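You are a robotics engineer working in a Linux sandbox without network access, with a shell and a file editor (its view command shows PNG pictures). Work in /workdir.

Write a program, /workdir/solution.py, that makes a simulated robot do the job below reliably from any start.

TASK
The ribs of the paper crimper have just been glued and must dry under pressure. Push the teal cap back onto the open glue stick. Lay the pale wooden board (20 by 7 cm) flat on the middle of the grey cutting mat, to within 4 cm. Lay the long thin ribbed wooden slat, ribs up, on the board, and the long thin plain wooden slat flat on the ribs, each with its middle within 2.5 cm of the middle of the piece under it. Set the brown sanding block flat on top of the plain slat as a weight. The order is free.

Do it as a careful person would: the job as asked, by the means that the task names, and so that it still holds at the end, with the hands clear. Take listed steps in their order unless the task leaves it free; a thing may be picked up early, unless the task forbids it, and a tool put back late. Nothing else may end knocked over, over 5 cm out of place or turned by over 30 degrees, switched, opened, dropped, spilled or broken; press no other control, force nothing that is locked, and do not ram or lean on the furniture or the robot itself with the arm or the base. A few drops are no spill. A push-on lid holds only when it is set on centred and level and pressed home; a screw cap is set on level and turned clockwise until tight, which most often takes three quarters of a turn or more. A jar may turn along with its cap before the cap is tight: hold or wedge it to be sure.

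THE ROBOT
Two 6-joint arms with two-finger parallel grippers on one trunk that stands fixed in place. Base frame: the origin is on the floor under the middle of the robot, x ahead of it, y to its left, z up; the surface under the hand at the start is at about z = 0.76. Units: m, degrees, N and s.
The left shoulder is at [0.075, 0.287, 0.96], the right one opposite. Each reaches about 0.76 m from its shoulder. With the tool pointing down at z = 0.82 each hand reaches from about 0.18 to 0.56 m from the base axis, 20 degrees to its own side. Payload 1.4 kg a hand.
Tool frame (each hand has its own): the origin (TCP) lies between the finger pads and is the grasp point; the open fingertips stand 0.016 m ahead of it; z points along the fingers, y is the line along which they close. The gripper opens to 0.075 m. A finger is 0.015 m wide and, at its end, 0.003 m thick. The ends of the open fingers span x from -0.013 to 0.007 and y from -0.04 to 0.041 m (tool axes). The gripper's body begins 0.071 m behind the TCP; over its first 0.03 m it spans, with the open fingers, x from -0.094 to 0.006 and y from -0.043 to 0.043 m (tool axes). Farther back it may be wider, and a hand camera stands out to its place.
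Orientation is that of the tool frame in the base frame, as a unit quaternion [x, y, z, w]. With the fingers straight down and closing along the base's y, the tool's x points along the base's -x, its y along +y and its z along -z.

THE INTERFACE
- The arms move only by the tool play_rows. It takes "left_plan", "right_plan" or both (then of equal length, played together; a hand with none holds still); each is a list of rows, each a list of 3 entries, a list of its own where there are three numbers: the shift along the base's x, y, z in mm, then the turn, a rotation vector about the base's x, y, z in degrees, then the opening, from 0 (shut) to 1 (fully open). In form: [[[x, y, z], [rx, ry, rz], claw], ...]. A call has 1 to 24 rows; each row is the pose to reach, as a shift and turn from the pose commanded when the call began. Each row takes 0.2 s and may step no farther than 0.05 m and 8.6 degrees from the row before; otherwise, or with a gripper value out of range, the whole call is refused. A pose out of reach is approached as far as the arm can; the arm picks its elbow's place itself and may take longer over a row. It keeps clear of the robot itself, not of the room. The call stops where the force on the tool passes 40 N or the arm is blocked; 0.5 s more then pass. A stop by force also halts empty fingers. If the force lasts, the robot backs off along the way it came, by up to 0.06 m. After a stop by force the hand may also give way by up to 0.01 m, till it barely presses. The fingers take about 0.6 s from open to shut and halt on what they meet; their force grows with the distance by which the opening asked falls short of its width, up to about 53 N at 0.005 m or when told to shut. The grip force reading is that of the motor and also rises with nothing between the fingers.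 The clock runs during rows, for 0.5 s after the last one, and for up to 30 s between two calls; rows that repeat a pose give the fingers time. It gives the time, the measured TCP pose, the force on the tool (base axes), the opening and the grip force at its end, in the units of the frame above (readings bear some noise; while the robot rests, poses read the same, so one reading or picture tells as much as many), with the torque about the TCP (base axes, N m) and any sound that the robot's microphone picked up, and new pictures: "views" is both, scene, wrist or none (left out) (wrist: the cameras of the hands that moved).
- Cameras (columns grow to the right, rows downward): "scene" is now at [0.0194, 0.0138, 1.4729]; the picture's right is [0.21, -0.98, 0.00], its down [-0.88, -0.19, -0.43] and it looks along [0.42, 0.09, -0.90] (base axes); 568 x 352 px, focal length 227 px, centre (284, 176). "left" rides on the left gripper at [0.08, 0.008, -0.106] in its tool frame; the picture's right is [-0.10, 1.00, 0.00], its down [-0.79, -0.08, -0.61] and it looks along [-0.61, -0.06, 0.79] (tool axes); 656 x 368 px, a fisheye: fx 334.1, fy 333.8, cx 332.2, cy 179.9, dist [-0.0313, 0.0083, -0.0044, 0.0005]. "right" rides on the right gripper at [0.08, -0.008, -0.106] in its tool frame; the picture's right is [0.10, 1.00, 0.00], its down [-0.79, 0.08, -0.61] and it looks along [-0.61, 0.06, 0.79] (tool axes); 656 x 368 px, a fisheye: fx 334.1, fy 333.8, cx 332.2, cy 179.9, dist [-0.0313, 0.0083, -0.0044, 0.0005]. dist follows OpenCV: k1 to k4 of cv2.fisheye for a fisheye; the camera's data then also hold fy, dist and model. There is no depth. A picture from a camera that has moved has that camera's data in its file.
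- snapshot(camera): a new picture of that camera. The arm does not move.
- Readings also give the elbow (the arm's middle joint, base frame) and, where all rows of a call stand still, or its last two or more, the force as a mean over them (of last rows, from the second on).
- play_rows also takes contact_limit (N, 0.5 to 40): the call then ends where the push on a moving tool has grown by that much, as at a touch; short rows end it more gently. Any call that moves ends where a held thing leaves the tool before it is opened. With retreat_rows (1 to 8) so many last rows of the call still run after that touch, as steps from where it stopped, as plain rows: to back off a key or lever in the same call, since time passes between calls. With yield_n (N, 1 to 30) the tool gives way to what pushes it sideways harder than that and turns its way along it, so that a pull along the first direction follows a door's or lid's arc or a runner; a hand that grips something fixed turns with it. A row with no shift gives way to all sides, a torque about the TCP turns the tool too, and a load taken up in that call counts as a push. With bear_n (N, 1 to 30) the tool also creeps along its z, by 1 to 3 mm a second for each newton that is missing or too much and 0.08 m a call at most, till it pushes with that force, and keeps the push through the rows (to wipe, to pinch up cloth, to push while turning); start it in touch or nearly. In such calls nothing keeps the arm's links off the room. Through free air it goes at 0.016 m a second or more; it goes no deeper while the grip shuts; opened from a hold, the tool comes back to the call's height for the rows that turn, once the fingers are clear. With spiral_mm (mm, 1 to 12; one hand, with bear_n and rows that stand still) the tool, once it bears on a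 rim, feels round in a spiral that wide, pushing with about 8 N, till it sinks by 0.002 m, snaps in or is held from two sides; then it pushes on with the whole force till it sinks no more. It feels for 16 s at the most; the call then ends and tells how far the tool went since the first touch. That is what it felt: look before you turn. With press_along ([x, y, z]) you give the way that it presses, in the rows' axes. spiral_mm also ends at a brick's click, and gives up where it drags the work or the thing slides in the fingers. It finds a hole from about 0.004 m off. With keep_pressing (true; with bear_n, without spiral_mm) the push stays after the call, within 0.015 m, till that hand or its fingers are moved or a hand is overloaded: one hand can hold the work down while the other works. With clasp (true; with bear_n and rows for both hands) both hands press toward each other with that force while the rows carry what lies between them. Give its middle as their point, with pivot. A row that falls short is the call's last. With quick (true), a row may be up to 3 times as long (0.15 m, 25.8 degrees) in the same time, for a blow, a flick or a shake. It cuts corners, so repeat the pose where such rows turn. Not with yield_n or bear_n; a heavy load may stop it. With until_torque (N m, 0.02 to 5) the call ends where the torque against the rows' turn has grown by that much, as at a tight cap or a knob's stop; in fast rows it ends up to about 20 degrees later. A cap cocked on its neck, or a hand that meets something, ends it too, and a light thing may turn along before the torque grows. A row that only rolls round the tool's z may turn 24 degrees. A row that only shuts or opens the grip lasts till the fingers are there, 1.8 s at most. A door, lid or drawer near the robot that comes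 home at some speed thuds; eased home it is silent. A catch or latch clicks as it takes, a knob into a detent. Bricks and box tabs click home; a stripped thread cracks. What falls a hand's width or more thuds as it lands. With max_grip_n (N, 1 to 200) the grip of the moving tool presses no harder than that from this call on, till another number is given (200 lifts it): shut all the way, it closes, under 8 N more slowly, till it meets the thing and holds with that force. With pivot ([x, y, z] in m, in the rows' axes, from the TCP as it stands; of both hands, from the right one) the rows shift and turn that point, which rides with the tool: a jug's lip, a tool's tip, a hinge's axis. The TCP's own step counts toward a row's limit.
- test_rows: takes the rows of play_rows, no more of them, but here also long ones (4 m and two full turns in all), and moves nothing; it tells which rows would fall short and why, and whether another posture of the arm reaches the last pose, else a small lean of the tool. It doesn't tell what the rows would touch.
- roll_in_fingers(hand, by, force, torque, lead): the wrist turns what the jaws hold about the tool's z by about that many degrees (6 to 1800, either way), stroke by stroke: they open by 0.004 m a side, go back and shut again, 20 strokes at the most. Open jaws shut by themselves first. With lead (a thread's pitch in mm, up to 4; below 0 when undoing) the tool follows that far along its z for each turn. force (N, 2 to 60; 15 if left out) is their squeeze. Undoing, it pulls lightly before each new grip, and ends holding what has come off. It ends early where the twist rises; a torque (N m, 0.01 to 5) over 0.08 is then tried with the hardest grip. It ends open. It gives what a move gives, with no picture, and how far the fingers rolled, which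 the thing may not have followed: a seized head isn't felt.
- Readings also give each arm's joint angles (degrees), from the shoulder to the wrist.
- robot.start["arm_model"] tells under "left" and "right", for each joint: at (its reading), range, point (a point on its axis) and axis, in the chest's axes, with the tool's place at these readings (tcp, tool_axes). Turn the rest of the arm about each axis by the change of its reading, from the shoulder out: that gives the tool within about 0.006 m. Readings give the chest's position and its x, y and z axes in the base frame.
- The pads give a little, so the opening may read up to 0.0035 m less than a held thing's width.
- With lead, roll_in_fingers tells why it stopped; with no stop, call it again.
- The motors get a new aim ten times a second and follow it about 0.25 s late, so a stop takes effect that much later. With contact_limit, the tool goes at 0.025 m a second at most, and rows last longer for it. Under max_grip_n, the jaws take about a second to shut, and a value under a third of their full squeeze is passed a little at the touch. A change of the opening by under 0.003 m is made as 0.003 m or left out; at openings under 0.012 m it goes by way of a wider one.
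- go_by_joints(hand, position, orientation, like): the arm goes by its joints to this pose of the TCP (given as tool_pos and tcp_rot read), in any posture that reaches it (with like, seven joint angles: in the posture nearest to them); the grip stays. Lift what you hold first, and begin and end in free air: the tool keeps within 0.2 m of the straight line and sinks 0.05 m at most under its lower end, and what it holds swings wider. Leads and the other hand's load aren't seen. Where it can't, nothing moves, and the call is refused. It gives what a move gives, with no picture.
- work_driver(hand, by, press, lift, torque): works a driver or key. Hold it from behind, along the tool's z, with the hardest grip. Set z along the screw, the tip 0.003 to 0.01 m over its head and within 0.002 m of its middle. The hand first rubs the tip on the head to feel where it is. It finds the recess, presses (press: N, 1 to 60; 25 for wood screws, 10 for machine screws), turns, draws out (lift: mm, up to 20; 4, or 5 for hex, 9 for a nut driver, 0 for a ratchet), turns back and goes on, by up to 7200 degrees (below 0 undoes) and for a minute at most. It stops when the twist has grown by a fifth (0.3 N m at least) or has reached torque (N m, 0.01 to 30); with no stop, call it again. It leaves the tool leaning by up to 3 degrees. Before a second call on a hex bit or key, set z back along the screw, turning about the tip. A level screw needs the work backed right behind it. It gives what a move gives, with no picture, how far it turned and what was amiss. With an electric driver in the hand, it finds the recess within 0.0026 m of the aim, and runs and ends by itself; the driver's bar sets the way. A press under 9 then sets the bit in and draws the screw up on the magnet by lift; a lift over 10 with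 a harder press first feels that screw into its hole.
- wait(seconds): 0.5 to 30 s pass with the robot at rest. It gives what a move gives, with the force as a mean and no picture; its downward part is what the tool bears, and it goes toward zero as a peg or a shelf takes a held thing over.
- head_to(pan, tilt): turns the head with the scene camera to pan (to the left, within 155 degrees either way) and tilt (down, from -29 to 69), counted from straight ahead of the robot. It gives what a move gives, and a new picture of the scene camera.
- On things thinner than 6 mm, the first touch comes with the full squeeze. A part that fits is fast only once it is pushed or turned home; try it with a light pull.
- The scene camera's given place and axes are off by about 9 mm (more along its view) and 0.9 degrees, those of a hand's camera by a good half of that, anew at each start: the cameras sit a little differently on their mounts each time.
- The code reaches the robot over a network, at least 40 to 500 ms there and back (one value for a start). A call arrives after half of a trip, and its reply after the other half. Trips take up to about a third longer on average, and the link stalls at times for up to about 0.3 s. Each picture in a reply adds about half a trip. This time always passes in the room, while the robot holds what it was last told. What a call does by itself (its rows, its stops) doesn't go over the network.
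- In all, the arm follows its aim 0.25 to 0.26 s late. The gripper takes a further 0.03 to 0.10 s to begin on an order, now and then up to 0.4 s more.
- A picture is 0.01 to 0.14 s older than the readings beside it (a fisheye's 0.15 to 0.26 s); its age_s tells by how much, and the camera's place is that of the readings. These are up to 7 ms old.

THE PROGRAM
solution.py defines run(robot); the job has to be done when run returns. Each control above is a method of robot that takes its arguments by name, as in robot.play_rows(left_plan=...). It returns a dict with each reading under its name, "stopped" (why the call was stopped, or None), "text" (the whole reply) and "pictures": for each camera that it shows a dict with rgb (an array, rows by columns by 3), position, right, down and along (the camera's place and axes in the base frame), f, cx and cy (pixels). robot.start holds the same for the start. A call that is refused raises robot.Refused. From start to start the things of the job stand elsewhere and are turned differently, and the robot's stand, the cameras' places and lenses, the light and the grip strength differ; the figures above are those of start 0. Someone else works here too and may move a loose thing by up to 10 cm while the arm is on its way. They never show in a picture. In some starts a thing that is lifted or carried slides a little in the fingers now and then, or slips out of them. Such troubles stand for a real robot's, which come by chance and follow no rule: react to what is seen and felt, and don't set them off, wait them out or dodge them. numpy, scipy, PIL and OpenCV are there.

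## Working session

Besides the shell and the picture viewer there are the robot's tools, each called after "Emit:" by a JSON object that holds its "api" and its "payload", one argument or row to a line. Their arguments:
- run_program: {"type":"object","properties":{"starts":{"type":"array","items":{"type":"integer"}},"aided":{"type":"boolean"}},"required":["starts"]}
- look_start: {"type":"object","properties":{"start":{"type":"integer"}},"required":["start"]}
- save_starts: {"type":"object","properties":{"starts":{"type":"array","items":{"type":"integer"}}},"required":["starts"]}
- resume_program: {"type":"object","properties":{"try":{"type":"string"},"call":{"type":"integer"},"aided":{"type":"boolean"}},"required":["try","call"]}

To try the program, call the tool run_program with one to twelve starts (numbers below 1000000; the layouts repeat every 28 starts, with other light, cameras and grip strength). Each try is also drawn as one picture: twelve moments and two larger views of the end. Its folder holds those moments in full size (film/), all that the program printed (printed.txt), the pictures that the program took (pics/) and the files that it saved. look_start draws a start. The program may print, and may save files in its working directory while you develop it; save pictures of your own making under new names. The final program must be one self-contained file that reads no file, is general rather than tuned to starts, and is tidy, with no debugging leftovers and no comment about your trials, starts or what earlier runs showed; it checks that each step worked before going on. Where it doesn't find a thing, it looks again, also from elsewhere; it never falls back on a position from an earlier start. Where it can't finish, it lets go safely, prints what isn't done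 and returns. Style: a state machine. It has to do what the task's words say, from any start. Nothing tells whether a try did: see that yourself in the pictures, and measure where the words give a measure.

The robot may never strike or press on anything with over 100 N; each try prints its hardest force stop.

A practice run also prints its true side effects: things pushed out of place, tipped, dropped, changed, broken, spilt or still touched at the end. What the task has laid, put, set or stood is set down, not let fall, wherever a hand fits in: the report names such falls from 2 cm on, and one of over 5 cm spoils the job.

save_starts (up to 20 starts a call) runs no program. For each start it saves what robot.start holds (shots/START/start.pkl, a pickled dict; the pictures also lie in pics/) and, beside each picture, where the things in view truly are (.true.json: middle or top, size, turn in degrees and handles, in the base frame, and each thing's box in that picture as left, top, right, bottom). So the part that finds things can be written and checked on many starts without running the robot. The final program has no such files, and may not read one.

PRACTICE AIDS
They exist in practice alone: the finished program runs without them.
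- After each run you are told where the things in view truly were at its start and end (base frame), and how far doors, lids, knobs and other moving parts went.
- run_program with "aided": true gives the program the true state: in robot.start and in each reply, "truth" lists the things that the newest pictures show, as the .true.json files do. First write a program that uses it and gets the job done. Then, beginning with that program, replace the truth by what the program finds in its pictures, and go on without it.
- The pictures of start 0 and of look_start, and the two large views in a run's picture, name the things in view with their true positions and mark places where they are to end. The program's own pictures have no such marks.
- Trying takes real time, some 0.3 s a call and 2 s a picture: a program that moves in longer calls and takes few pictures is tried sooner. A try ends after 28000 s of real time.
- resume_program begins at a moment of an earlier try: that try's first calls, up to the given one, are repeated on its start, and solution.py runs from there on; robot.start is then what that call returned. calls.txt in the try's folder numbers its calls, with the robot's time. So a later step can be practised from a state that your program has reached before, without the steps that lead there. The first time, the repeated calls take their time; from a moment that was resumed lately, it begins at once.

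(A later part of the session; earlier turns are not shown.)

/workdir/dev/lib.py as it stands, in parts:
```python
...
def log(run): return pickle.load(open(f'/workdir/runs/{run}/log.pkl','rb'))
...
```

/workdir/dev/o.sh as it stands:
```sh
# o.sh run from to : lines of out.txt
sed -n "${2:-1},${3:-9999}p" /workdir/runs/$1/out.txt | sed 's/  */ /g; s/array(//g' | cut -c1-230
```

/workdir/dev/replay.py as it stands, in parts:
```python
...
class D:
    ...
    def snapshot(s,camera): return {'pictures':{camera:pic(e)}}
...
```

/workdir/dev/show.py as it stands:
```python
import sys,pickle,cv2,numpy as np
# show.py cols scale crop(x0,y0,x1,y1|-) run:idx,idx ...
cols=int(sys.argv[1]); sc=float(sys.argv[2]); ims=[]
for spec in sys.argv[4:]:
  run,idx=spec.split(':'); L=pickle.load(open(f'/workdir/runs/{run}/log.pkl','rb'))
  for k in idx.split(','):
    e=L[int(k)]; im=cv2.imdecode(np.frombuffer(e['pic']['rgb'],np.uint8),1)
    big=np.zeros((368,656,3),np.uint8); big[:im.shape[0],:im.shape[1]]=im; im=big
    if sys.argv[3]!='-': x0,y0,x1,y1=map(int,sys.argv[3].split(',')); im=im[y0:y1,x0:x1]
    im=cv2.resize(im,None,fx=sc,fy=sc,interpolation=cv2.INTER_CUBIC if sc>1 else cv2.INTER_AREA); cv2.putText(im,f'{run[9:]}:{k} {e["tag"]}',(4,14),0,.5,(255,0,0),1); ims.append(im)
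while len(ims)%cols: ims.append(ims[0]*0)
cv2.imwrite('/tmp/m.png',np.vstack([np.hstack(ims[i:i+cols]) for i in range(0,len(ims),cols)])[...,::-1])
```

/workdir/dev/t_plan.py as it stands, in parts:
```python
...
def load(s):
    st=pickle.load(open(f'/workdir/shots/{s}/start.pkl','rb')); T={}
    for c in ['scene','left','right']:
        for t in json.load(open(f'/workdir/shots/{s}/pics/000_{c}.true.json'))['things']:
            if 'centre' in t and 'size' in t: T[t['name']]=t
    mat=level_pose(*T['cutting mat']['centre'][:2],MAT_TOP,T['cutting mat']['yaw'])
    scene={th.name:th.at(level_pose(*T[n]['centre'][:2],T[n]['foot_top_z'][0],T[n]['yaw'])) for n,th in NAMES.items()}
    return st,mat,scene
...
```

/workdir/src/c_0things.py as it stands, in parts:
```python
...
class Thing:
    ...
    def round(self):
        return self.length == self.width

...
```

Emit:
{"api": "run_program", "payload": {
  "starts": [63,64,70,71,72,73,74,75,78,79,80,82],
  "aided": true
}}

```text
start 63: the program ran to its end; ended at 512 s after 254 calls; force stops 0; side effects: none; picture: runs/023_start63/film.png
truly, at the start (base frame, m): glue stick middle [0.313, -0.06, 0.806], turned -43.0 degrees; scrap board middle [0.533, -0.096, 0.768], turned 105.0 degrees; cutting mat top [0.552, -0.017, 0.762], turned -45.0 degrees; three-rib crimper slat middle [0.677, -0.294, 0.762], turned 45.0 degrees; spare slat middle [0.346, 0.062, 0.762], turned 45.0 degrees; sanding block middle [0.6, 0.157, 0.777], turned 126.0 degrees; glue stick cap middle [0.368, -0.057, 0.774], turned -45.0 degrees; cutting mat middle [0.552, -0.017, 0.761], turned -45.0 degrees
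truly, at the end (base frame, m): glue stick middle [0.313, -0.06, 0.806], turned -43.0 degrees; scrap board middle [0.54, -0.008, 0.768], turned 170.0 degrees; cutting mat top [0.552, -0.017, 0.762], turned -45.0 degrees; three-rib crimper slat middle [0.541, -0.007, 0.776], turned -10.0 degrees; spare slat middle [0.541, -0.007, 0.78], turned -10.0 degrees; sanding block middle [0.539, -0.005, 0.797], turned 170.0 degrees; glue stick cap middle [0.313, -0.06, 0.844], turned -14.0 degrees
truly, parts that move: pen button slides from 0 (shut) to 5 (open) mm: -0 at the start, -0 to -0 on the way, -0 at the end; spring clamp arm turns from 0 (shut) to 36 (open) degrees: -0 at the start, -0 to -0 on the way, -0 at the end; spring clamp arm turns from 0 (shut) to 36 (open) degrees: -0 at the start, -0 to -0 on the way, -0 at the end; spring clamp arm turns from 0 (shut) to 36 (open) degrees: -0 at the start, -0 to -0 on the way, -0 at the end
CARRY: there is no way to carry the ribbed slat
SURVEY: the right arm was stopped: stopped in row 17 (right hand): the arm was blocked; the commanded pose is now the measured one
Done: the cap is on, and the board, both slats and the block are stacked on the mat.

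start 64: the program ran to its end; ended at 602 s after 305 calls; force stops 0; side effects: none; picture: runs/023_start64/film.png
truly, at the start (base frame, m): glue stick middle [0.503, -0.003, 0.806], turned -44.0 degrees; scrap board middle [0.474, -0.114, 0.768], turned 154.0 degrees; cutting mat top [0.517, 0.019, 0.762], turned -45.0 degrees; three-rib crimper slat middle [0.68, -0.186, 0.762], turned 45.0 degrees; spare slat middle [0.312, 0.093, 0.762], turned 45.0 degrees; sanding block middle [0.574, 0.085, 0.777], turned -177.0 degrees; glue stick cap middle [0.332, -0.021, 0.774], turned -45.0 degrees; cutting mat middle [0.517, 0.019, 0.761], turned -45.0 degrees; ballpoint pen middle [0.7, -0.371, 0.768], turned -144.0 degrees
truly, at the end (base frame, m): glue stick middle [0.519, -0.029, 0.806], turned -46.0 degrees; scrap board middle [0.489, 0.019, 0.768], turned -149.0 degrees; three-rib crimper slat middle [0.489, 0.018, 0.776], turned 31.0 degrees; spare slat middle [0.49, 0.019, 0.78], turned 30.0 degrees; sanding block middle [0.489, 0.018, 0.797], turned -150.0 degrees; glue stick cap middle [0.519, -0.029, 0.844], turned -47.0 degrees
truly, parts that move: pen button slides from 0 (shut) to 5 (open) mm: -0 at the start, -0 to -0 on the way, -0 at the end; spring clamp arm turns from 0 (shut) to 36 (open) degrees: -0 at the start, -0 to -0 on the way, -0 at the end; spring clamp arm turns from 0 (shut) to 36 (open) degrees: -0 at the start, -0 to -0 on the way, -0 at the end; spring clamp arm turns from 0 (shut) to 36 (open) degrees: -0 at the start, -0 to -0 on the way, -0 at the end
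Done: the cap is on, and the board, both slats and the block are stacked on the mat.

start 70: the program ran to its end; ended at 3249 s after 1145 calls; force stops 0; side effects: none; picture: runs/023_start70/film.png
truly, at the start (base frame, m): glue stick middle [0.415, 0.029, 0.806], turned -59.0 degrees; scrap board middle [0.494, -0.153, 0.768], turned -112.0 degrees; cutting mat top [0.517, 0.019, 0.762], turned -45.0 degrees; three-rib crimper slat middle [0.772, -0.161, 0.762], turned 45.0 degrees; spare slat middle [0.43, 0.228, 0.762], turned 45.0 degrees; sanding block middle [0.602, 0.157, 0.777], turned 83.0 degrees; glue stick cap middle [0.332, -0.021, 0.774], turned -45.0 degrees; cutting mat middle [0.517, 0.019, 0.761], turned -45.0 degrees
truly, at the end (base frame, m): glue stick middle [0.415, 0.029, 0.806], turned -59.0 degrees; scrap board middle [0.516, 0.002, 0.768], turned -160.0 degrees; cutting mat top [0.517, 0.019, 0.762], turned -45.0 degrees; three-rib crimper slat middle [0.517, 0.003, 0.778], turned 21.0 degrees; spare slat middle [0.524, -0.014, 0.776], turned 19.0 degrees; sanding block middle [0.602, 0.157, 0.777], turned 83.0 degrees; glue stick cap middle [0.415, 0.029, 0.844], turned -106.0 degrees
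truly, parts that move: pen button slides from 0 (shut) to 5 (open) mm: -0 at the start, -0 to -0 on the way, -0 at the end; spring clamp arm turns from 0 (shut) to 36 (open) degrees: -0 at the start, -0 to -0 on the way, -0 at the end; spring clamp arm turns from 0 (shut) to 36 (open) degrees: -0 at the start, -0 to -0 on the way, -0 at the end; spring clamp arm turns from 0 (shut) to 36 (open) degrees: -0 at the start, -0 to -0 on the way, -0 at the end
GRASP: the plain slat is not held: the fingers are 0 mm apart
SEARCH: not found: plain slat
SEARCH: not found: plain slat
SEARCH: not found: plain slat
SEARCH: not found: plain slat
SEARCH: not found: plain slat
SEARCH: not found: plain slat
SEARCH: not found: plain slat
SEARCH: not found: plain slat
SEARCH: not found: plain slat
SEARCH: not found: plain slat
SEARCH: not found: plain slat
SEARCH: not found: plain slat
SEARCH: not found: plain slat
SEARCH: not found: plain slat
Not done: the plain slat is not in its place; the sanding block is not in its place

start 71: the program ran to its end; ended at 506 s after 215 calls; force stops 0; side effects: none; picture: runs/023_start71/film.png
truly, at the start (base frame, m): glue stick middle [0.449, 0.151, 0.806], turned 60.0 degrees; scrap board middle [0.507, -0.051, 0.768], turned -148.0 degrees; cutting mat top [0.517, 0.019, 0.762], turned -45.0 degrees; three-rib crimper slat middle [0.739, -0.04, 0.762], turned 45.0 degrees; spare slat middle [0.392, 0.202, 0.762], turned 45.0 degrees; sanding block middle [0.591, 0.169, 0.777], turned 145.0 degrees; glue stick cap middle [0.332, -0.021, 0.774], turned -45.0 degrees; cutting mat middle [0.517, 0.019, 0.761], turned -45.0 degrees
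truly, at the end (base frame, m): glue stick middle [0.449, 0.151, 0.806], turned 60.0 degrees; scrap board middle [0.514, 0.016, 0.768], turned -179.0 degrees; cutting mat top [0.517, 0.019, 0.762], turned -45.0 degrees; three-rib crimper slat middle [0.517, 0.02, 0.776], turned 1.0 degrees; spare slat middle [0.52, 0.019, 0.78], turned 0.0 degrees; sanding block middle [0.518, 0.019, 0.797], turned -180.0 degrees; glue stick cap middle [0.449, 0.151, 0.844], turned -44.0 degrees
truly, parts that move: pen button slides from 0 (shut) to 5 (open) mm: -0 at the start, -0 to -0 on the way, -0 at the end; spring clamp arm turns from 0 (shut) to 36 (open) degrees: -0 at the start, -0 to -0 on the way, -0 at the end; spring clamp arm turns from 0 (shut) to 36 (open) degrees: -0 at the start, -0 to -0 on the way, -0 at the end; spring clamp arm turns from 0 (shut) to 36 (open) degrees: -0 at the start, -0 to -0 on the way, -0 at the end
Done: the cap is on, and the board, both slats and the block are stacked on the mat.

start 72: the program ran to its end; ended at 588 s after 268 calls; force stops 0; side effects: none; picture: runs/023_start72/film.png
truly, at the start (base frame, m): glue stick middle [0.47, -0.025, 0.806], turned 40.0 degrees; scrap board middle [0.51, -0.166, 0.768], turned 33.0 degrees; cutting mat top [0.517, -0.052, 0.762], turned -45.0 degrees; three-rib crimper slat middle [0.707, -0.151, 0.762], turned 45.0 degrees; spare slat middle [0.354, 0.139, 0.762], turned 45.0 degrees; sanding block middle [0.503, 0.082, 0.777], turned 144.0 degrees; glue stick cap middle [0.332, -0.092, 0.774], turned -45.0 degrees; cutting mat middle [0.517, -0.052, 0.761], turned -45.0 degrees
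truly, at the end (base frame, m): glue stick middle [0.462, 0.012, 0.806], turned 40.0 degrees; scrap board middle [0.535, -0.073, 0.768], turned 10.0 degrees; cutting mat top [0.517, -0.052, 0.762], turned -45.0 degrees; three-rib crimper slat middle [0.535, -0.07, 0.776], turned 11.0 degrees; spare slat middle [0.534, -0.071, 0.78], turned 11.0 degrees; sanding block middle [0.536, -0.071, 0.797], turned -169.0 degrees; glue stick cap middle [0.462, 0.012, 0.844], turned 3.0 degrees
truly, parts that move: pen button slides from 0 (shut) to 5 (open) mm: -0 at the start, -0 to -0 on the way, -0 at the end; spring clamp arm turns from 0 (shut) to 36 (open) degrees: -0 at the start, -0 to -0 on the way, -0 at the end; spring clamp arm turns from 0 (shut) to 36 (open) degrees: -0 at the start, -0 to -0 on the way, -0 at the end; spring clamp arm turns from 0 (shut) to 36 (open) degrees: -0 at the start, -0 to -0 on the way, -0 at the end
Done: the cap is on, and the board, both slats and the block are stacked on the mat.

start 73: the program ran to its end; ended at 457 s after 214 calls; force stops 0; side effects: none; picture: runs/023_start73/film.png
truly, at the start (base frame, m): glue stick middle [0.399, -0.004, 0.806], turned 69.0 degrees; scrap board middle [0.506, -0.175, 0.768], turned 81.0 degrees; cutting mat top [0.482, -0.088, 0.762], turned -45.0 degrees; three-rib crimper slat middle [0.663, -0.356, 0.762], turned 45.0 degrees; spare slat middle [0.298, 0.026, 0.762], turned 45.0 degrees; sanding block middle [0.505, 0.064, 0.777], turned 106.0 degrees; glue stick cap middle [0.297, -0.127, 0.774], turned -45.0 degrees; cutting mat middle [0.482, -0.088, 0.761], turned -45.0 degrees
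truly, at the end (base frame, m): glue stick middle [0.399, -0.004, 0.806], turned 69.0 degrees; scrap board middle [0.482, -0.117, 0.768], turned -7.0 degrees; cutting mat top [0.482, -0.088, 0.762], turned -45.0 degrees; three-rib crimper slat middle [0.484, -0.115, 0.776], turned -7.0 degrees; spare slat middle [0.482, -0.114, 0.78], turned -7.0 degrees; sanding block middle [0.48, -0.116, 0.797], turned 173.0 degrees; glue stick cap middle [0.399, -0.004, 0.844], turned 14.0 degrees; cutting mat middle [0.482, -0.088, 0.761], turned -45.0 degrees
truly, parts that move: pen button slides from 0 (shut) to 5 (open) mm: -0 at the start, -0 to -0 on the way, -0 at the end; spring clamp arm turns from 0 (shut) to 36 (open) degrees: -0 at the start, -0 to -0 on the way, -0 at the end; spring clamp arm turns from 0 (shut) to 36 (open) degrees: -0 at the start, -0 to -0 on the way, -0 at the end; spring clamp arm turns from 0 (shut) to 36 (open) degrees: -0 at the start, -0 to -0 on the way, -0 at the end
Done: the cap is on, and the board, both slats and the block are stacked on the mat.

start 74: the program ran to its end; ended at 559 s after 254 calls; force stops 0; side effects: none; picture: runs/023_start74/film.png
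truly, at the start (base frame, m): glue stick middle [0.365, -0.133, 0.806], turned 143.0 degrees; scrap board middle [0.474, -0.162, 0.768], turned 61.0 degrees; cutting mat top [0.482, -0.017, 0.762], turned -45.0 degrees; three-rib crimper slat middle [0.598, -0.275, 0.762], turned 45.0 degrees; spare slat middle [0.312, 0.153, 0.762], turned 45.0 degrees; sanding block middle [0.487, 0.012, 0.777], turned 45.0 degrees; glue stick cap middle [0.297, -0.057, 0.774], turned -45.0 degrees; cutting mat middle [0.482, -0.017, 0.761], turned -45.0 degrees; ballpoint pen middle [0.665, -0.406, 0.768], turned -144.0 degrees
truly, at the end (base frame, m): glue stick middle [0.365, -0.133, 0.806], turned 143.0 degrees; scrap board middle [0.482, -0.02, 0.768], turned 2.0 degrees; three-rib crimper slat middle [0.483, -0.019, 0.776], turned 1.0 degrees; spare slat middle [0.481, -0.019, 0.78], turned 2.0 degrees; sanding block middle [0.479, -0.019, 0.797], turned 1.0 degrees; glue stick cap middle [0.365, -0.133, 0.844], turned -59.0 degrees; pen button middle [0.612, -0.445, 0.767], slid to -0.0 (shut 0.0, open 0.005)
truly, parts that move: pen button slides from 0 (shut) to 5 (open) mm: -0 at the start, -0 to -0 on the way, -0 at the end; spring clamp arm turns from 0 (shut) to 36 (open) degrees: -0 at the start, -0 to -0 on the way, -0 at the end; spring clamp arm turns from 0 (shut) to 36 (open) degrees: -0 at the start, -0 to -0 on the way, -0 at the end; spring clamp arm turns from 0 (shut) to 36 (open) degrees: -0 at the start, -0 to -0 on the way, -0 at the end
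Done: the cap is on, and the board, both slats and the block are stacked on the mat.

start 75: the program ran to its end; ended at 457 s after 217 calls; force stops 0; side effects: none; picture: runs/023_start75/film.png
truly, at the start (base frame, m): glue stick middle [0.429, 0.032, 0.806], turned 13.0 degrees; scrap board middle [0.471, -0.089, 0.768], turned 83.0 degrees; cutting mat top [0.482, -0.017, 0.762], turned -45.0 degrees; three-rib crimper slat middle [0.66, -0.308, 0.762], turned 45.0 degrees; spare slat middle [0.363, 0.177, 0.762], turned 45.0 degrees; sanding block middle [0.542, 0.138, 0.777], turned 39.0 degrees; glue stick cap middle [0.297, -0.057, 0.774], turned -45.0 degrees; cutting mat middle [0.482, -0.017, 0.761], turned -45.0 degrees
truly, at the end (base frame, m): glue stick middle [0.429, 0.032, 0.806], turned 13.0 degrees; scrap board middle [0.492, -0.026, 0.768], turned 0.0 degrees; three-rib crimper slat middle [0.493, -0.023, 0.776], turned -1.0 degrees; spare slat middle [0.494, -0.026, 0.78], turned 0.0 degrees; sanding block middle [0.494, -0.024, 0.797], turned 0.0 degrees
truly, parts that move: pen button slides from 0 (shut) to 5 (open) mm: -0 at the start, -0 to -0 on the way, -0 at the end; spring clamp arm turns from 0 (shut) to 36 (open) degrees: -0 at the start, -0 to -0 on the way, -0 at the end; spring clamp arm turns from 0 (shut) to 36 (open) degrees: -0 at the start, -0 to -0 on the way, -0 at the end; spring clamp arm turns from 0 (shut) to 36 (open) degrees: -0 at the start, -0 to -0 on the way, -0 at the end
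Done: the cap is on, and the board, both slats and the block are stacked on the mat.

start 78: the program ran to its end; ended at 456 s after 205 calls; force stops 0; side effects: none; picture: runs/023_start78/film.png
truly, at the start (base frame, m): glue stick middle [0.367, 0.04, 0.806], turned 39.0 degrees; scrap board middle [0.422, -0.132, 0.768], turned -9.0 degrees; cutting mat top [0.482, -0.017, 0.762], turned -45.0 degrees; three-rib crimper slat middle [0.727, -0.1, 0.762], turned 45.0 degrees; spare slat middle [0.371, 0.202, 0.762], turned 45.0 degrees; sanding block middle [0.459, 0.117, 0.777], turned -15.0 degrees; glue stick cap middle [0.297, -0.057, 0.774], turned -45.0 degrees; cutting mat middle [0.482, -0.017, 0.761], turned -45.0 degrees
truly, at the end (base frame, m): glue stick middle [0.367, 0.041, 0.806], turned 40.0 degrees; scrap board middle [0.48, -0.017, 0.768], turned 20.0 degrees; three-rib crimper slat middle [0.478, -0.017, 0.776], turned 21.0 degrees; spare slat middle [0.479, -0.019, 0.78], turned 21.0 degrees; sanding block middle [0.475, -0.016, 0.797], turned 20.0 degrees; glue stick cap middle [0.367, 0.041, 0.844], turned -108.0 degrees
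truly, parts that move: pen button slides from 0 (shut) to 5 (open) mm: -0 at the start, -0 to -0 on the way, -0 at the end; spring clamp arm turns from 0 (shut) to 36 (open) degrees: -0 at the start, -0 to -0 on the way, -0 at the end; spring clamp arm turns from 0 (shut) to 36 (open) degrees: -0 at the start, -0 to -0 on the way, -0 at the end; spring clamp arm turns from 0 (shut) to 36 (open) degrees: -0 at the start, -0 to -0 on the way, -0 at the end
Done: the cap is on, and the board, both slats and the block are stacked on the mat.

start 79: the program ran to its end; ended at 492 s after 218 calls; force stops 0; side effects: none; picture: runs/023_start79/film.png
truly, at the start (base frame, m): glue stick middle [0.242, -0.045, 0.806], turned -30.0 degrees; scrap board middle [0.549, -0.113, 0.768], turned 49.0 degrees; cutting mat top [0.482, -0.017, 0.762], turned -45.0 degrees; three-rib crimper slat middle [0.665, -0.264, 0.762], turned 45.0 degrees; spare slat middle [0.269, 0.12, 0.762], turned 45.0 degrees; sanding block middle [0.53, 0.108, 0.777], turned -77.0 degrees; glue stick cap middle [0.297, -0.057, 0.774], turned -45.0 degrees; cutting mat middle [0.482, -0.017, 0.761], turned -45.0 degrees; ballpoint pen middle [0.665, -0.406, 0.768], turned -144.0 degrees
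truly, at the end (base frame, m): glue stick middle [0.242, -0.045, 0.806], turned -30.0 degrees; scrap board middle [0.479, -0.017, 0.768], turned 0.0 degrees; three-rib crimper slat middle [0.48, -0.018, 0.776], turned 1.0 degrees; spare slat middle [0.477, -0.019, 0.78], turned 1.0 degrees; sanding block middle [0.475, -0.019, 0.797], turned 1.0 degrees; glue stick cap middle [0.242, -0.045, 0.844], turned -75.0 degrees
truly, parts that move: pen button slides from 0 (shut) to 5 (open) mm: -0 at the start, -0 to -0 on the way, -0 at the end; spring clamp arm turns from 0 (shut) to 36 (open) degrees: -0 at the start, -0 to -0 on the way, -0 at the end; spring clamp arm turns from 0 (shut) to 36 (open) degrees: -0 at the start, -0 to -0 on the way, -0 at the end; spring clamp arm turns from 0 (shut) to 36 (open) degrees: -0 at the start, -0 to -0 on the way, -0 at the end
Done: the cap is on, and the board, both slats and the block are stacked on the mat.

start 80: the program ran to its end; ended at 460 s after 215 calls; force stops 0; side effects: none; picture: runs/023_start80/film.png
truly, at the start (base frame, m): glue stick middle [0.303, 0.073, 0.806], turned 106.0 degrees; scrap board middle [0.452, -0.104, 0.768], turned -86.0 degrees; cutting mat top [0.446, 0.019, 0.762], turned -45.0 degrees; three-rib crimper slat middle [0.581, -0.194, 0.762], turned 45.0 degrees; spare slat middle [0.38, 0.231, 0.762], turned 45.0 degrees; sanding block middle [0.431, 0.099, 0.777], turned -144.0 degrees; glue stick cap middle [0.262, -0.021, 0.774], turned -45.0 degrees; cutting mat middle [0.446, 0.019, 0.761], turned -45.0 degrees
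truly, at the end (base frame, m): glue stick middle [0.304, 0.073, 0.806], turned 106.0 degrees; scrap board middle [0.446, 0.012, 0.768], turned -159.0 degrees; three-rib crimper slat middle [0.446, 0.011, 0.776], turned 21.0 degrees; spare slat middle [0.445, 0.01, 0.78], turned 21.0 degrees; sanding block middle [0.444, 0.01, 0.797], turned -159.0 degrees; glue stick cap middle [0.304, 0.073, 0.844], turned -104.0 degrees; pen button middle [0.576, -0.409, 0.767], slid to -0.0 (shut 0.0, open 0.005)
truly, parts that move: pen button slides from 0 (shut) to 5 (open) mm: -0 at the start, -0 to -0 on the way, -0 at the end; spring clamp arm turns from 0 (shut) to 36 (open) degrees: -0 at the start, -0 to -0 on the way, -0 at the end; spring clamp arm turns from 0 (shut) to 36 (open) degrees: -0 at the start, -0 to -0 on the way, -0 at the end; spring clamp arm turns from 0 (shut) to 36 (open) degrees: -0 at the start, -0 to -0 on the way, -0 at the end
Done: the cap is on, and the board, both slats and the block are stacked on the mat.

start 82: the program ran to its end; ended at 643 s after 294 calls; force stops 0; side effects: none; picture: runs/023_start82/film.png
truly, at the start (base frame, m): glue stick middle [0.508, 0.059, 0.806], turned -134.0 degrees; scrap board middle [0.492, -0.066, 0.768], turned 111.0 degrees; cutting mat top [0.482, -0.017, 0.762], turned -45.0 degrees; three-rib crimper slat middle [0.687, -0.148, 0.762], turned 45.0 degrees; spare slat middle [0.44, 0.25, 0.762], turned 45.0 degrees; sanding block middle [0.608, 0.109, 0.777], turned 96.0 degrees; glue stick cap middle [0.297, -0.056, 0.774], turned -45.0 degrees; cutting mat middle [0.482, -0.017, 0.761], turned -45.0 degrees
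truly, at the end (base frame, m): glue stick middle [0.508, 0.059, 0.806], turned -134.0 degrees; scrap board middle [0.464, -0.036, 0.768], turned -179.0 degrees; three-rib crimper slat middle [0.464, -0.034, 0.776], turned 1.0 degrees; spare slat middle [0.466, -0.035, 0.78], turned 1.0 degrees; sanding block middle [0.463, -0.034, 0.797], turned -179.0 degrees; pen button middle [0.612, -0.445, 0.767], slid to -0.0 (shut 0.0, open 0.005)
truly, parts that move: pen button slides from 0 (shut) to 5 (open) mm: -0 at the start, -0 to -0 on the way, -0 at the end; spring clamp arm turns from 0 (shut) to 36 (open) degrees: -0 at the start, -0 to -0 on the way, -0 at the end; spring clamp arm turns from 0 (shut) to 36 (open) degrees: -0 at the start, -0 to -0 on the way, -0 at the end; spring clamp arm turns from 0 (shut) to 36 (open) degrees: -0 at the start, -0 to -0 on the way, -0 at the end
GRASP: the sanding block is not held: the fingers are 0 mm apart
Done: the cap is on, and the board, both slats and the block are stacked on the mat.
```

```bash
cd /workdir; grep -n '^==\|^!!\|HEARD' runs/023_start70/out.txt | cut -c1-170 | head -14; echo; grep -n '^==\|^!!\|HEARD' runs/023_start63/out.txt | cut -c1-250; echo; grep -n '^==\|^!!\|HEARD' runs/023_start82/out.txt | cut -c1-170; tail -1 /tmp/held2.txt; cat /tmp/upd2.txt
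```

```text
4:== cap right tilt 14 lean 0 off -3 cost 0.1 [ 0.328 -0.022  0.762] -45 -> [0.41  0.028 0.832] -105 28s t=45 call 11
15:   HEARD/STOP press_cap snap None 126.5 [array([ 0. ,  0.1, -0.6]), array([-2.7, -2.2,  7.6])] [0.075, 0.0248]
20:== board right tilt 20 lean 0 off -4 cost 0.2 [ 0.49  -0.154  0.762] -111 -> [ 0.512 -0.008  0.762] -160 198s t=139 call 57
31:== ribbed slat right tilt 45 lean 0 off -111 cost 4.4 [ 0.764 -0.16   0.76 ] -135 -> [ 0.511 -0.007  0.774] -160 19s t=216 call 88
45:== plain slat left tilt 30 lean 0 off -6 cost 0.8 [0.424 0.227 0.76 ] 45 -> [ 0.512 -0.005  0.779] 20 24s t=290 call 127
59:== plain slat right tilt 20 lean 0 off -4 cost 1.0 [ 0.512 -0.005  0.779] 20 -> [ 0.52  -0.099  0.762] 15 6s t=375 call 168
62:!! grasp Trouble('the plain slat is not held: the fingers are 0 mm apart') call 184
64:== plain slat right tilt 20 lean 0 off -4 cost 0.2 [ 0.381 -0.215  0.76 ] -48 -> [ 0.512 -0.005  0.779] 20 19s t=425 call 190
67:== ribbed slat right tilt 14 lean 0 off -18 cost 0.8 [0.504 0.021 0.774] -162 -> [0.508 0.004 0.774] -160 27s t=445 call 195
78:== plain slat right tilt 20 lean 0 off -4 cost 0.2 [ 0.381 -0.215  0.76 ] -48 -> [0.512 0.003 0.779] 21 3s t=514 call 230
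100:!! search Trouble('not found: plain slat') call 302
119:!! search Trouble('not found: plain slat') call 366
138:!! search Trouble('not found: plain slat') call 430
157:!! search Trouble('not found: plain slat') call 496

4:== cap right tilt -0 lean 0 off -0 cost 0.7 [ 0.349 -0.046  0.762] -45 -> [ 0.296 -0.049  0.832] -15 28s t=46 call 12
14:   HEARD/STOP press_cap snap None 116.1 [array([ 0.8, -0.3, -0.1]), array([2.2, 1.6, 9.2])] [0.075, 0.0249]
19:== board left tilt 35 lean 0 off -23 cost 1.4 [ 0.514 -0.085  0.762] -75 -> [0.523 0.004 0.762] -10 98s t=129 call 55
30:== ribbed slat right tilt 35 lean 0 off -66 cost 2.0 [ 0.654 -0.281  0.76 ] 45 -> [0.522 0.003 0.774] -10 9s t=217 call 96
35:!! carry Trouble('there is no way to carry the ribbed slat') call 117
37:   HEARD/STOP survey None stopped in row 17 (right hand): the arm was blocked; the commanded pose is now the measured one 275.7 [array([ 0.8, -0.3,  0.3]), array([-3.7, -1.5, -2.3])] [0.075, 0.0381]
38:!! survey Trouble('the right arm was stopped: stopped in row 17 (right hand): the arm was blocked; the commanded pose is now the measured one') call 124
40:== ribbed slat right tilt 40 lean 0 off -66 cost 2.4 [ 0.659 -0.285  0.76 ] 45 -> [0.522 0.003 0.774] -10 27s t=283 call 126
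54:== plain slat left tilt 20 lean 0 off -19 cost 0.4 [0.326 0.072 0.76 ] -135 -> [0.522 0.005 0.779] 170 25s t=362 call 172
67:== sanding block left tilt 25 lean 0 off -5 cost 0.5 [0.58  0.167 0.762] -54 -> [0.522 0.005 0.782] -10 6s t=446 call 217

10:== cap left tilt 20 lean 0 off -1 cost 0.2 [ 0.293 -0.046  0.762] -46 -> [0.505 0.068 0.832] 30 44s t=105 call 27
22:   HEARD/STOP press_cap snap None 176.6 [array([ 4.7, -2.9,  8.4]), array([ 1.5,  0. , -0.1])] [0.0247, 0.0749]
27:== board right tilt 14 lean 0 off 13 cost 0.2 [ 0.488 -0.057  0.762] -70 -> [ 0.46  -0.026  0.762] 0 315s t=191 call 74
37:== ribbed slat right tilt 30 lean 0 off -65 cost 1.3 [ 0.682 -0.141  0.76 ] -135 -> [ 0.46  -0.027  0.774] 180 10s t=286 call 107
50:== plain slat left tilt 14 lean 0 off -18 cost 0.1 [0.438 0.258 0.76 ] -136 -> [ 0.461 -0.025  0.779] -180 18s t=352 call 146
64:== sanding block left tilt 45 lean 0 off -28 cost 4.5 [0.605 0.116 0.762] -85 -> [ 0.461 -0.025  0.782] 0 1s t=443 call 190
67:!! grasp Trouble('the sanding block is not held: the fingers are 0 mm apart') call 205
69:== sanding block left tilt 45 lean 6 off -28 cost 5.7 [0.645 0.045 0.762] -75 -> [0.573 0.171 0.762] -76 3s t=495 call 213
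80:== sanding block left tilt 20 lean 0 off -4 cost 0.4 [0.574 0.17  0.762] -76 -> [ 0.461 -0.025  0.782] 0 4s t=563 call 250
945 [[0.6, 0.4, 0.6, 0.3], [1.9, 0.9, 1.8, 0.9], [15.4, 2.2, 6.4, 8.3]] 737s
022_start55 65 
022_start56 57 13l sandin fixed
022_start57 49 
022_start58 49 0s ribbed SPOILT [21.  2.  0.  0.  0.]; 1s ribbed SPOILT [21.  1.  0.  0.  0.]; 2r ribbed fixed; 8r plain  SPOILT [  0. -20.   1.  -0.   0.]; 10r plain  fixed
022_start59 59 53l glue s doubted(WRONGLY)
022_start60 51 
022_start62 68 22r ribbed fixed; 54r sandin fixed
022_start63 42 
022_start64 76 19r ribbed fixed
022_start66 55 
022_start67 50 13r board fixed
022_start68 60 50l sandin fixed
```

View /workdir/runs/023_start70/film.png

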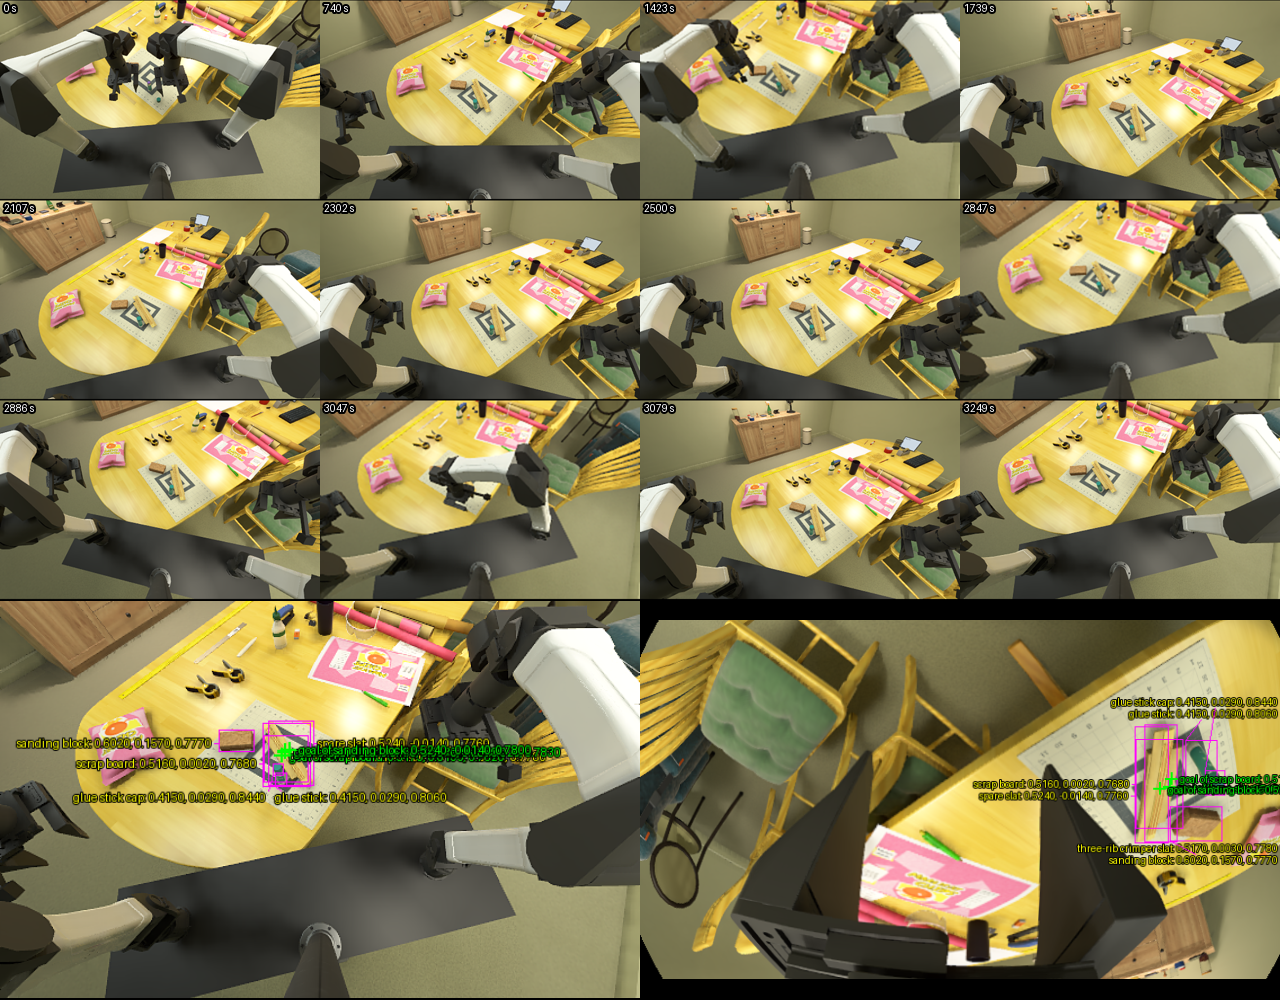

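```bash
cd /workdir; sh dev/o.sh 023_start70 20 84
```

```text
== board right tilt 20 lean 0 off -4 cost 0.2 [ 0.49 -0.154 0.762] -111 -> [ 0.512 -0.008 0.762] -160 198s t=139 call 57
 look 12 r appro 320/323 j2.0 *board[-0.1 0.7 0. 0.5 0. ] 
 look 13 r appro 369/373 j0.8 *board[0.1 0.5 0. 0.4 0. ] 
 look 14 r grasp 226/229 j0.8 *board[ 0.8 0. 0.2 -0.5 1. ] op59.1 
 look 15 r carry 140/143 j2.2 *board[ 0.4 0.6 -0.5 0.2 1. ] op59.1 
 look 16 r carry 218/218 j1.8 *board[ 0.5 -0.2 -0.3 -0.3 1. ] op59.1 
 look 17 r set_d 199/200 j1.0 *board[-0. 0.3 -0.7 -0.1 0. ] op59.1 
 touch [ 0.1 0.5 -0.7] aim depth -10.6 F [-1.3 -0.3 3.7]
 look 18 r relea 285/287 j1.1 *board[-0.4 0.2 0. 0.2 0. ] 
 look 19 r relea 353/365 j0.3 *board[-0.6 0.1 0. 0.3 0. ] 
 placed (target-true) [-0.5 1.3 0. -0.1 0. ]
== ribbed slat right tilt 45 lean 0 off -111 cost 4.4 [ 0.764 -0.16 0.76 ] -135 -> [ 0.511 -0.007 0.774] -160 19s t=216 call 88
 look 20 r appro 325/326 j1.9 *ribbed[-0.2 1.7 0.5 0.2 0. ] 
 look 21 r appro 138/143 j1.4 *ribbed[ 1.7 -0.2 0.5 0. 0. ] 
 touch [-0.1 -0.8 -0.1] aim depth -11.4 F [-10.5 0.8 3.1]
 look 22 r grasp 111/116 j0.2 *ribbed[ 1.7 -0.8 0.6 0.1 0. ] op18.3 
 look 23 r carry 153/160 j0.7 *ribbed[ 2.4 1.5 -0.5 -0.3 1. ] op18.3 
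 look 24 r carry 178/178 j1.9 *ribbed[ 1. 0.3 -0.5 -0.3 1. ] op18.3 
 look 25 r carry 253/253 j0.9 *ribbed[ 1.2 -0.1 -0.3 0.1 1. ] op18.3 
 look 26 r carry 299/300 j0.6 *ribbed[ 1. -0.5 -0.1 0.3 1. ] op18.3 
 look 27 r set_d 278/279 j0.4 *ribbed[ 1. -0.6 -0.1 0.2 1. ] op18.3 
 touch [ 1.6 0.8 -0.5] aim depth -7.9 F [-1.9 -0.5 3.4]
 look 28 r relea 298/300 j0.3 *ribbed[ 0.2 -0.8 0.5 0.2 0. ] 
 look 29 r relea 352/364 j1.6 *ribbed[ 0.2 -0.6 0.5 0.3 0. ] 
 placed (target-true) [-1. -1.6 0.5 0.3 0. ]
== plain slat left tilt 30 lean 0 off -6 cost 0.8 [0.424 0.227 0.76 ] 45 -> [ 0.512 -0.005 0.779] 20 24s t=290 call 127
 look 30 l appro 314/319 j2.6 *plain [-0.3 -0. -0.5 -0.1 0. ] 
 look 31 l appro 177/178 j2.2 *plain [-0.2 -0.1 -0.5 -0. 0. ] 
 touch [-1.1 0.5 0.8] aim depth -8.6 F [-1.8 0.1 5.1]
 look 32 l grasp 161/162 j0.8 *plain [ 0.1 0.3 -1.8 0.3 0. ] op18.1 
 look 33 l carry 153/153 j1.4 *plain [-0.4 0.2 -2. -0.3 1. ] op18.1 
 look 34 l carry 258/259 j1.5 *plain [ 1. 0.6 -0.9 -0.4 1. ] op18.1 
 look 35 l carry 253/265 j3.4 *plain [ 0.6 0. -1. 0.4 1. ] op18.1 
 look 36 l carry 249/255 j1.4 *plain [ 0.3 0.6 -1.9 0.4 0. ] op18.1 
 look 37 l set_d 228/228 j0.4 *plain [ 0.3 0.2 -1.8 0.4 1. ] op18.1 
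 touch [ 0.5 -0.8 -0.8] aim depth -11.2 F [-1.3 1.2 1.6]
 look 38 l relea 249/256 j1.3 ~board11 *plain [-1.4 -5.4 1.5 1.3 24. ] ribbed[ -1. -15. 0. 1. 0.] ['glue stick']
 look 39 l relea 343/354 j1.7 *plain [-1.4 -5.4 1.5 1.3 24. ] ribbed[ -1. -15. 0. 1. 0.] 
 placed (target-true) [-1.4 -5.4 1.5 1.3 24. ]
== plain slat right tilt 20 lean 0 off -4 cost 1.0 [ 0.512 -0.005 0.779] 20 -> [ 0.52 -0.099 0.762] 15 6s t=375 call 168
 look 40 r appro 348/359 j1.3 *plain [-1.4 -5.4 1.5 1.3 24. ] ribbed[ -1. -15. 0. 1. 0.] 
 look 41 r appro 260/267 j0.8 *plain [-1.4 -5.4 1.5 1.3 24. ] ribbed[ -1. -15. 0. 1. 0.] 
!! grasp Trouble('the plain slat is not held: the fingers are 0 mm apart') call 184
 look 42 s surve ~plain 382 plain [-194. -147. -15. -67. 0.] ribbed[ -1. -28. 0. 2. 0.] 
== plain slat right tilt 20 lean 0 off -4 cost 0.2 [ 0.381 -0.215 0.76 ] -48 -> [ 0.512 -0.005 0.779] 20 19s t=425 call 190
 look 43 r appro 271/279 j2.4 *plain [-194.1 -147.4 -14.5 -66.9 0. ] ~ribbed35 
 disturbed [('ribbed slat', 35)]
== ribbed slat right tilt 14 lean 0 off -18 cost 0.8 [0.504 0.021 0.774] -162 -> [0.508 0.004 0.774] -160 27s t=445 call 195
 look 44 r appro 341/359 j0.8 plain [-194. -147. -15. -67. 0.] *ribbed[ 0.1 -0.3 0.5 -0.4 0. ] 
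 look 45 r appro 243/244 j2.6 plain [-194. -147. -15. -67. 0.] *ribbed[ 0.4 -0.1 0.5 -0.6 0. ] 
 touch [-0.3 1.6 -0.5] aim depth -10.6 F [-1. -1.1 2.7]
 look 46 r grasp 205/206 j1.3 plain [-191. -153. -15. -66. 0.] *ribbed[ 0.8 -0.1 0.1 -0.3 0. ] op18.1 
 look 47 r carry 239/239 j1.2 plain [-191. -153. -15. -66. 0.] *ribbed[ 0.6 -0.4 0.2 -0.6 0. ] op18.1 
 look 48 r set_d 223/223 j0.3 plain [-191. -153. -15. -66. 0.] *ribbed[ 0.9 -0.1 1. 0.3 0. ] op18.1 
 touch [1.6 0.9 2.4] aim depth -16.5 F [-5. -3.3 4.4]
 look 49 r relea 258/269 j0.9 ~board6 plain [-196. -144. -15. -67. 0.] *ribbed[-0.3 0.7 -1.5 -0.5 9. ] 
 look 50 r relea 336/353 j0.4 plain [-196. -144. -15. -67. 0.] *ribbed[ 0.9 0.5 -1.5 -0.4 9. ] 
 placed (target-true) [-2.6 2.7 -1.5 -0.8 9. ]
== plain slat right tilt 20 lean 0 off -4 cost 0.2 [ 0.381 -0.215 0.76 ] -48 -> [0.512 0.003 0.779] 21 3s t=514 call 230
 look 51 r appro 274/284 j2.0 *plain [-195.9 -143.6 -14.5 -66.9 0. ] ribbed[ 1. 1. -2. -0. 9.] 
 look 52 r appro 172/172 j1.9 *plain [-195.9 -143.6 -14.5 -66.9 0. ] ribbed[ 1. 1. -2. -0. 9.] ['plain slat']
 disturbed [('plain slat', 0)]
 look 53 s surve plain [-196. -144. -15. -67. 0.] ribbed[ 1. 1. -2. -0. 9.] ['plain slat']
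 look 54 s surve plain [-196. -144. -15. -67. 0.] ribbed[ 1. 1. -2. -0. 9.] ['plain slat']
 look 55 s surve plain [-196. -144. -15. -67. 0.] ribbed[ 1. 1. -2. -0. 9.] ['plain slat']
```

```bash
cd /workdir; python3 dev/show.py 2 1 - 023_start70:36,37,38,39,40,41; python3 - <<'E'
import pickle
L=pickle.load(open('/workdir/runs/023_start70/log.pkl','rb'))
for k in (29,34,35,36,37,38,39,42,43,50):
    T=L[k]['T']; print(k,[(n[:6],[round(x,3) for x in T[n]['centre']],T[n]['yaw'],T[n].get('tilt')) for n in ('scrap board','three-rib crimper slat','spare slat')])
E
sed -n 140,170p runs/023_start70/calls.txt | cut -c1-160
```

```text
29 [('scrap ', [0.517, -0.006, 0.768], -160.0, 0), ('three-', [0.517, -0.004, 0.776], 20.0, 0), ('spare ', [0.43, 0.228, 0.762], 45.0, 0)]
34 [('scrap ', [0.517, -0.006, 0.768], -160.0, 0), ('three-', [0.517, -0.004, 0.776], 20.0, 0), ('spare ', [0.399, 0.079, 0.89], 37.0, 1)]
35 [('scrap ', [0.517, -0.006, 0.768], -160.0, 0), ('three-', [0.517, -0.004, 0.776], 20.0, 0), ('spare ', [0.435, 0.013, 0.899], 27.0, 1)]
36 [('scrap ', [0.517, -0.006, 0.768], -160.0, 0), ('three-', [0.517, -0.004, 0.776], 20.0, 0), ('spare ', [0.517, -0.005, 0.833], 20.0, 0)]
37 [('scrap ', [0.517, -0.006, 0.768], -160.0, 0), ('three-', [0.517, -0.004, 0.776], 20.0, 0), ('spare ', [0.517, -0.005, 0.791], 20.0, 1)]
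38 [('scrap ', [0.514, 0.004, 0.768], -160.0, 0), ('three-', [0.513, 0.01, 0.776], 19.0, 0), ('spare ', [0.517, 0.001, 0.779], 19.0, 24)]
39 [('scrap ', [0.514, 0.004, 0.768], -160.0, 0), ('three-', [0.513, 0.01, 0.776], 19.0, 0), ('spare ', [0.517, 0.001, 0.779], 19.0, 24)]
42 [('scrap ', [0.514, 0.005, 0.768], -160.0, 0), ('three-', [0.509, 0.023, 0.776], 18.0, 0), ('spare ', [0.521, -0.011, 0.776], 19.0, 0)]
43 [('scrap ', [0.514, 0.005, 0.768], -160.0, 0), ('three-', [0.509, 0.023, 0.776], 18.0, 0), ('spare ', [0.521, -0.011, 0.776], 19.0, 0)]
50 [('scrap ', [0.516, 0.002, 0.768], -160.0, 0), ('three-', [0.517, 0.003, 0.778], 21.0, 9), ('spare ', [0.524, -0.014, 0.776], 19.0, 0)]
140 328.9 s play_rows
141 330.1 s wait
142 330.2 s snapshot
143 334.5 s play_rows
144 335.7 s wait
145 335.9 s snapshot
146 339.8 s play_rows
147 341.0 s wait
148 341.2 s snapshot
149 344.8 s play_rows
150 345.9 s wait
151 346.1 s snapshot
152 350.2 s play_rows
153 351.4 s wait
154 351.5 s snapshot
155 354.9 s play_rows
156 356.1 s wait
157 357.3 s wait
158 357.4 s snapshot
159 360.1 s play_rows
160 361.8 s play_rows
161 363.3 s play_rows
162 365.6 s play_rows
163 366.9 s wait
164 367.0 s snapshot
165 371.6 s play_rows
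166 373.5 s play_rows
167 374.6 s wait
168 374.8 s snapshot
169 383.0 s play_rows
170 386.6 s play_rows
```

View /tmp/m.png

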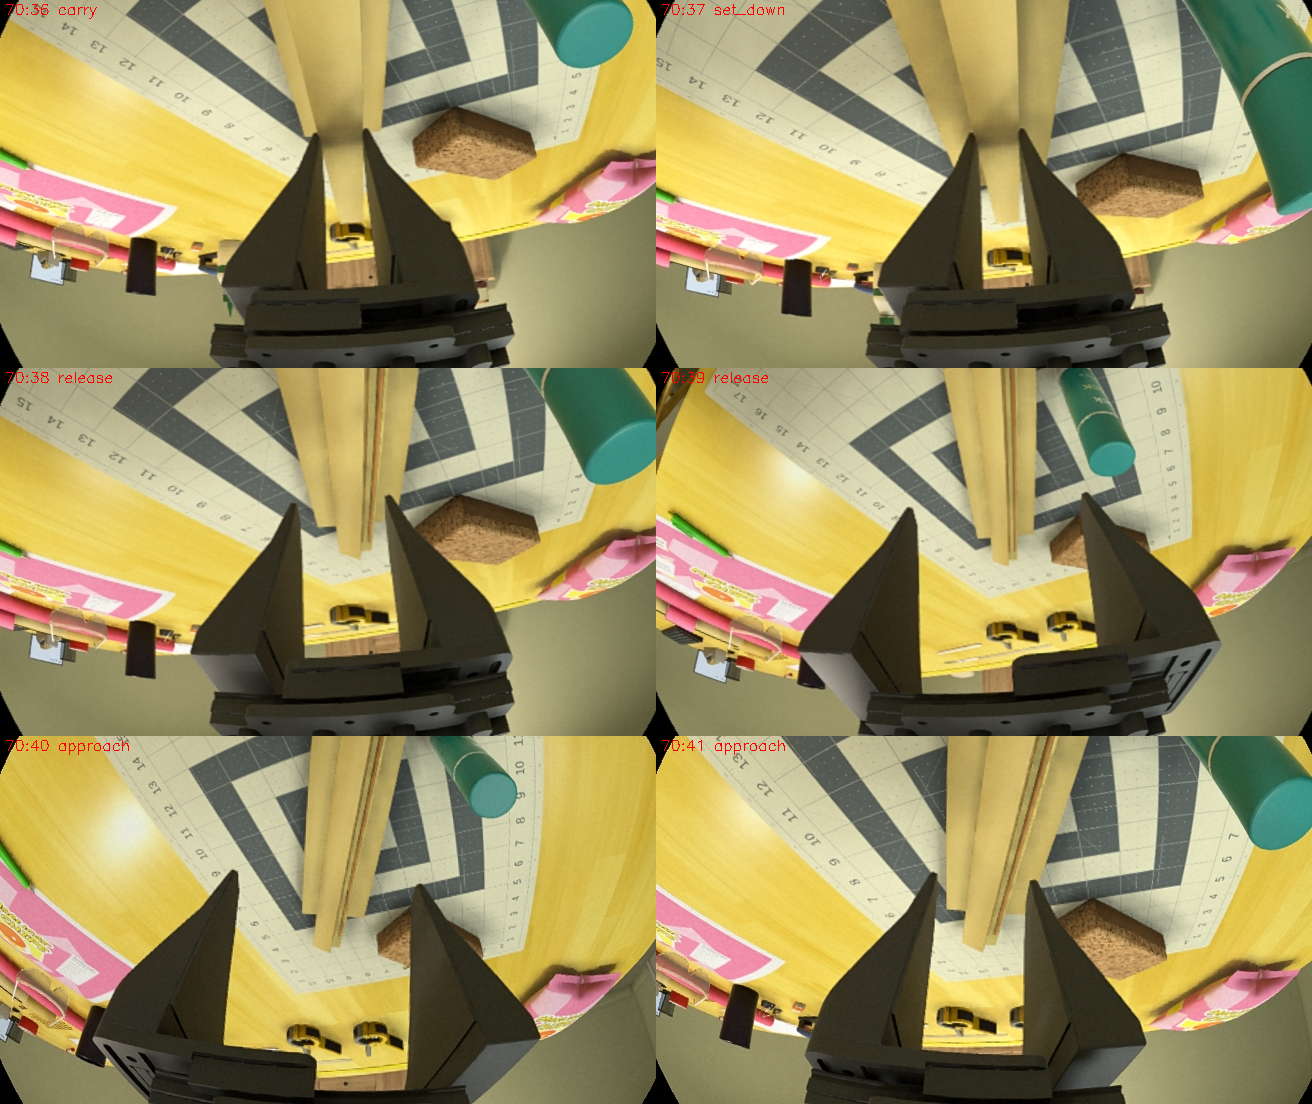

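```bash
cd /workdir; cat > solution.py <<'E'
def run(robot):
    def show(tag, r):
        s = robot.snapshot(camera="left")
        T = {t['name']: t for t in s.get('truth') or [] if 'centre' in t}
        print(tag, r['left_tool_pos'], r['left_wrist_force'], r['left_opening'], [(n[:5], T[n]['centre'], T[n]['yaw'], T[n].get('tilt')) for n in ('scrap board', 'three-rib crimper slat', 'spare slat') if n in T])
    show('start', robot.start)
    for o in (0.021, 0.025, 0.030, 0.038):
        show(o, robot.play_rows(left_plan=[[[0, 0, 0], [0, 0, 0], o / 0.075]] * 3, views='none'))
E
```

```text
(no output)
```

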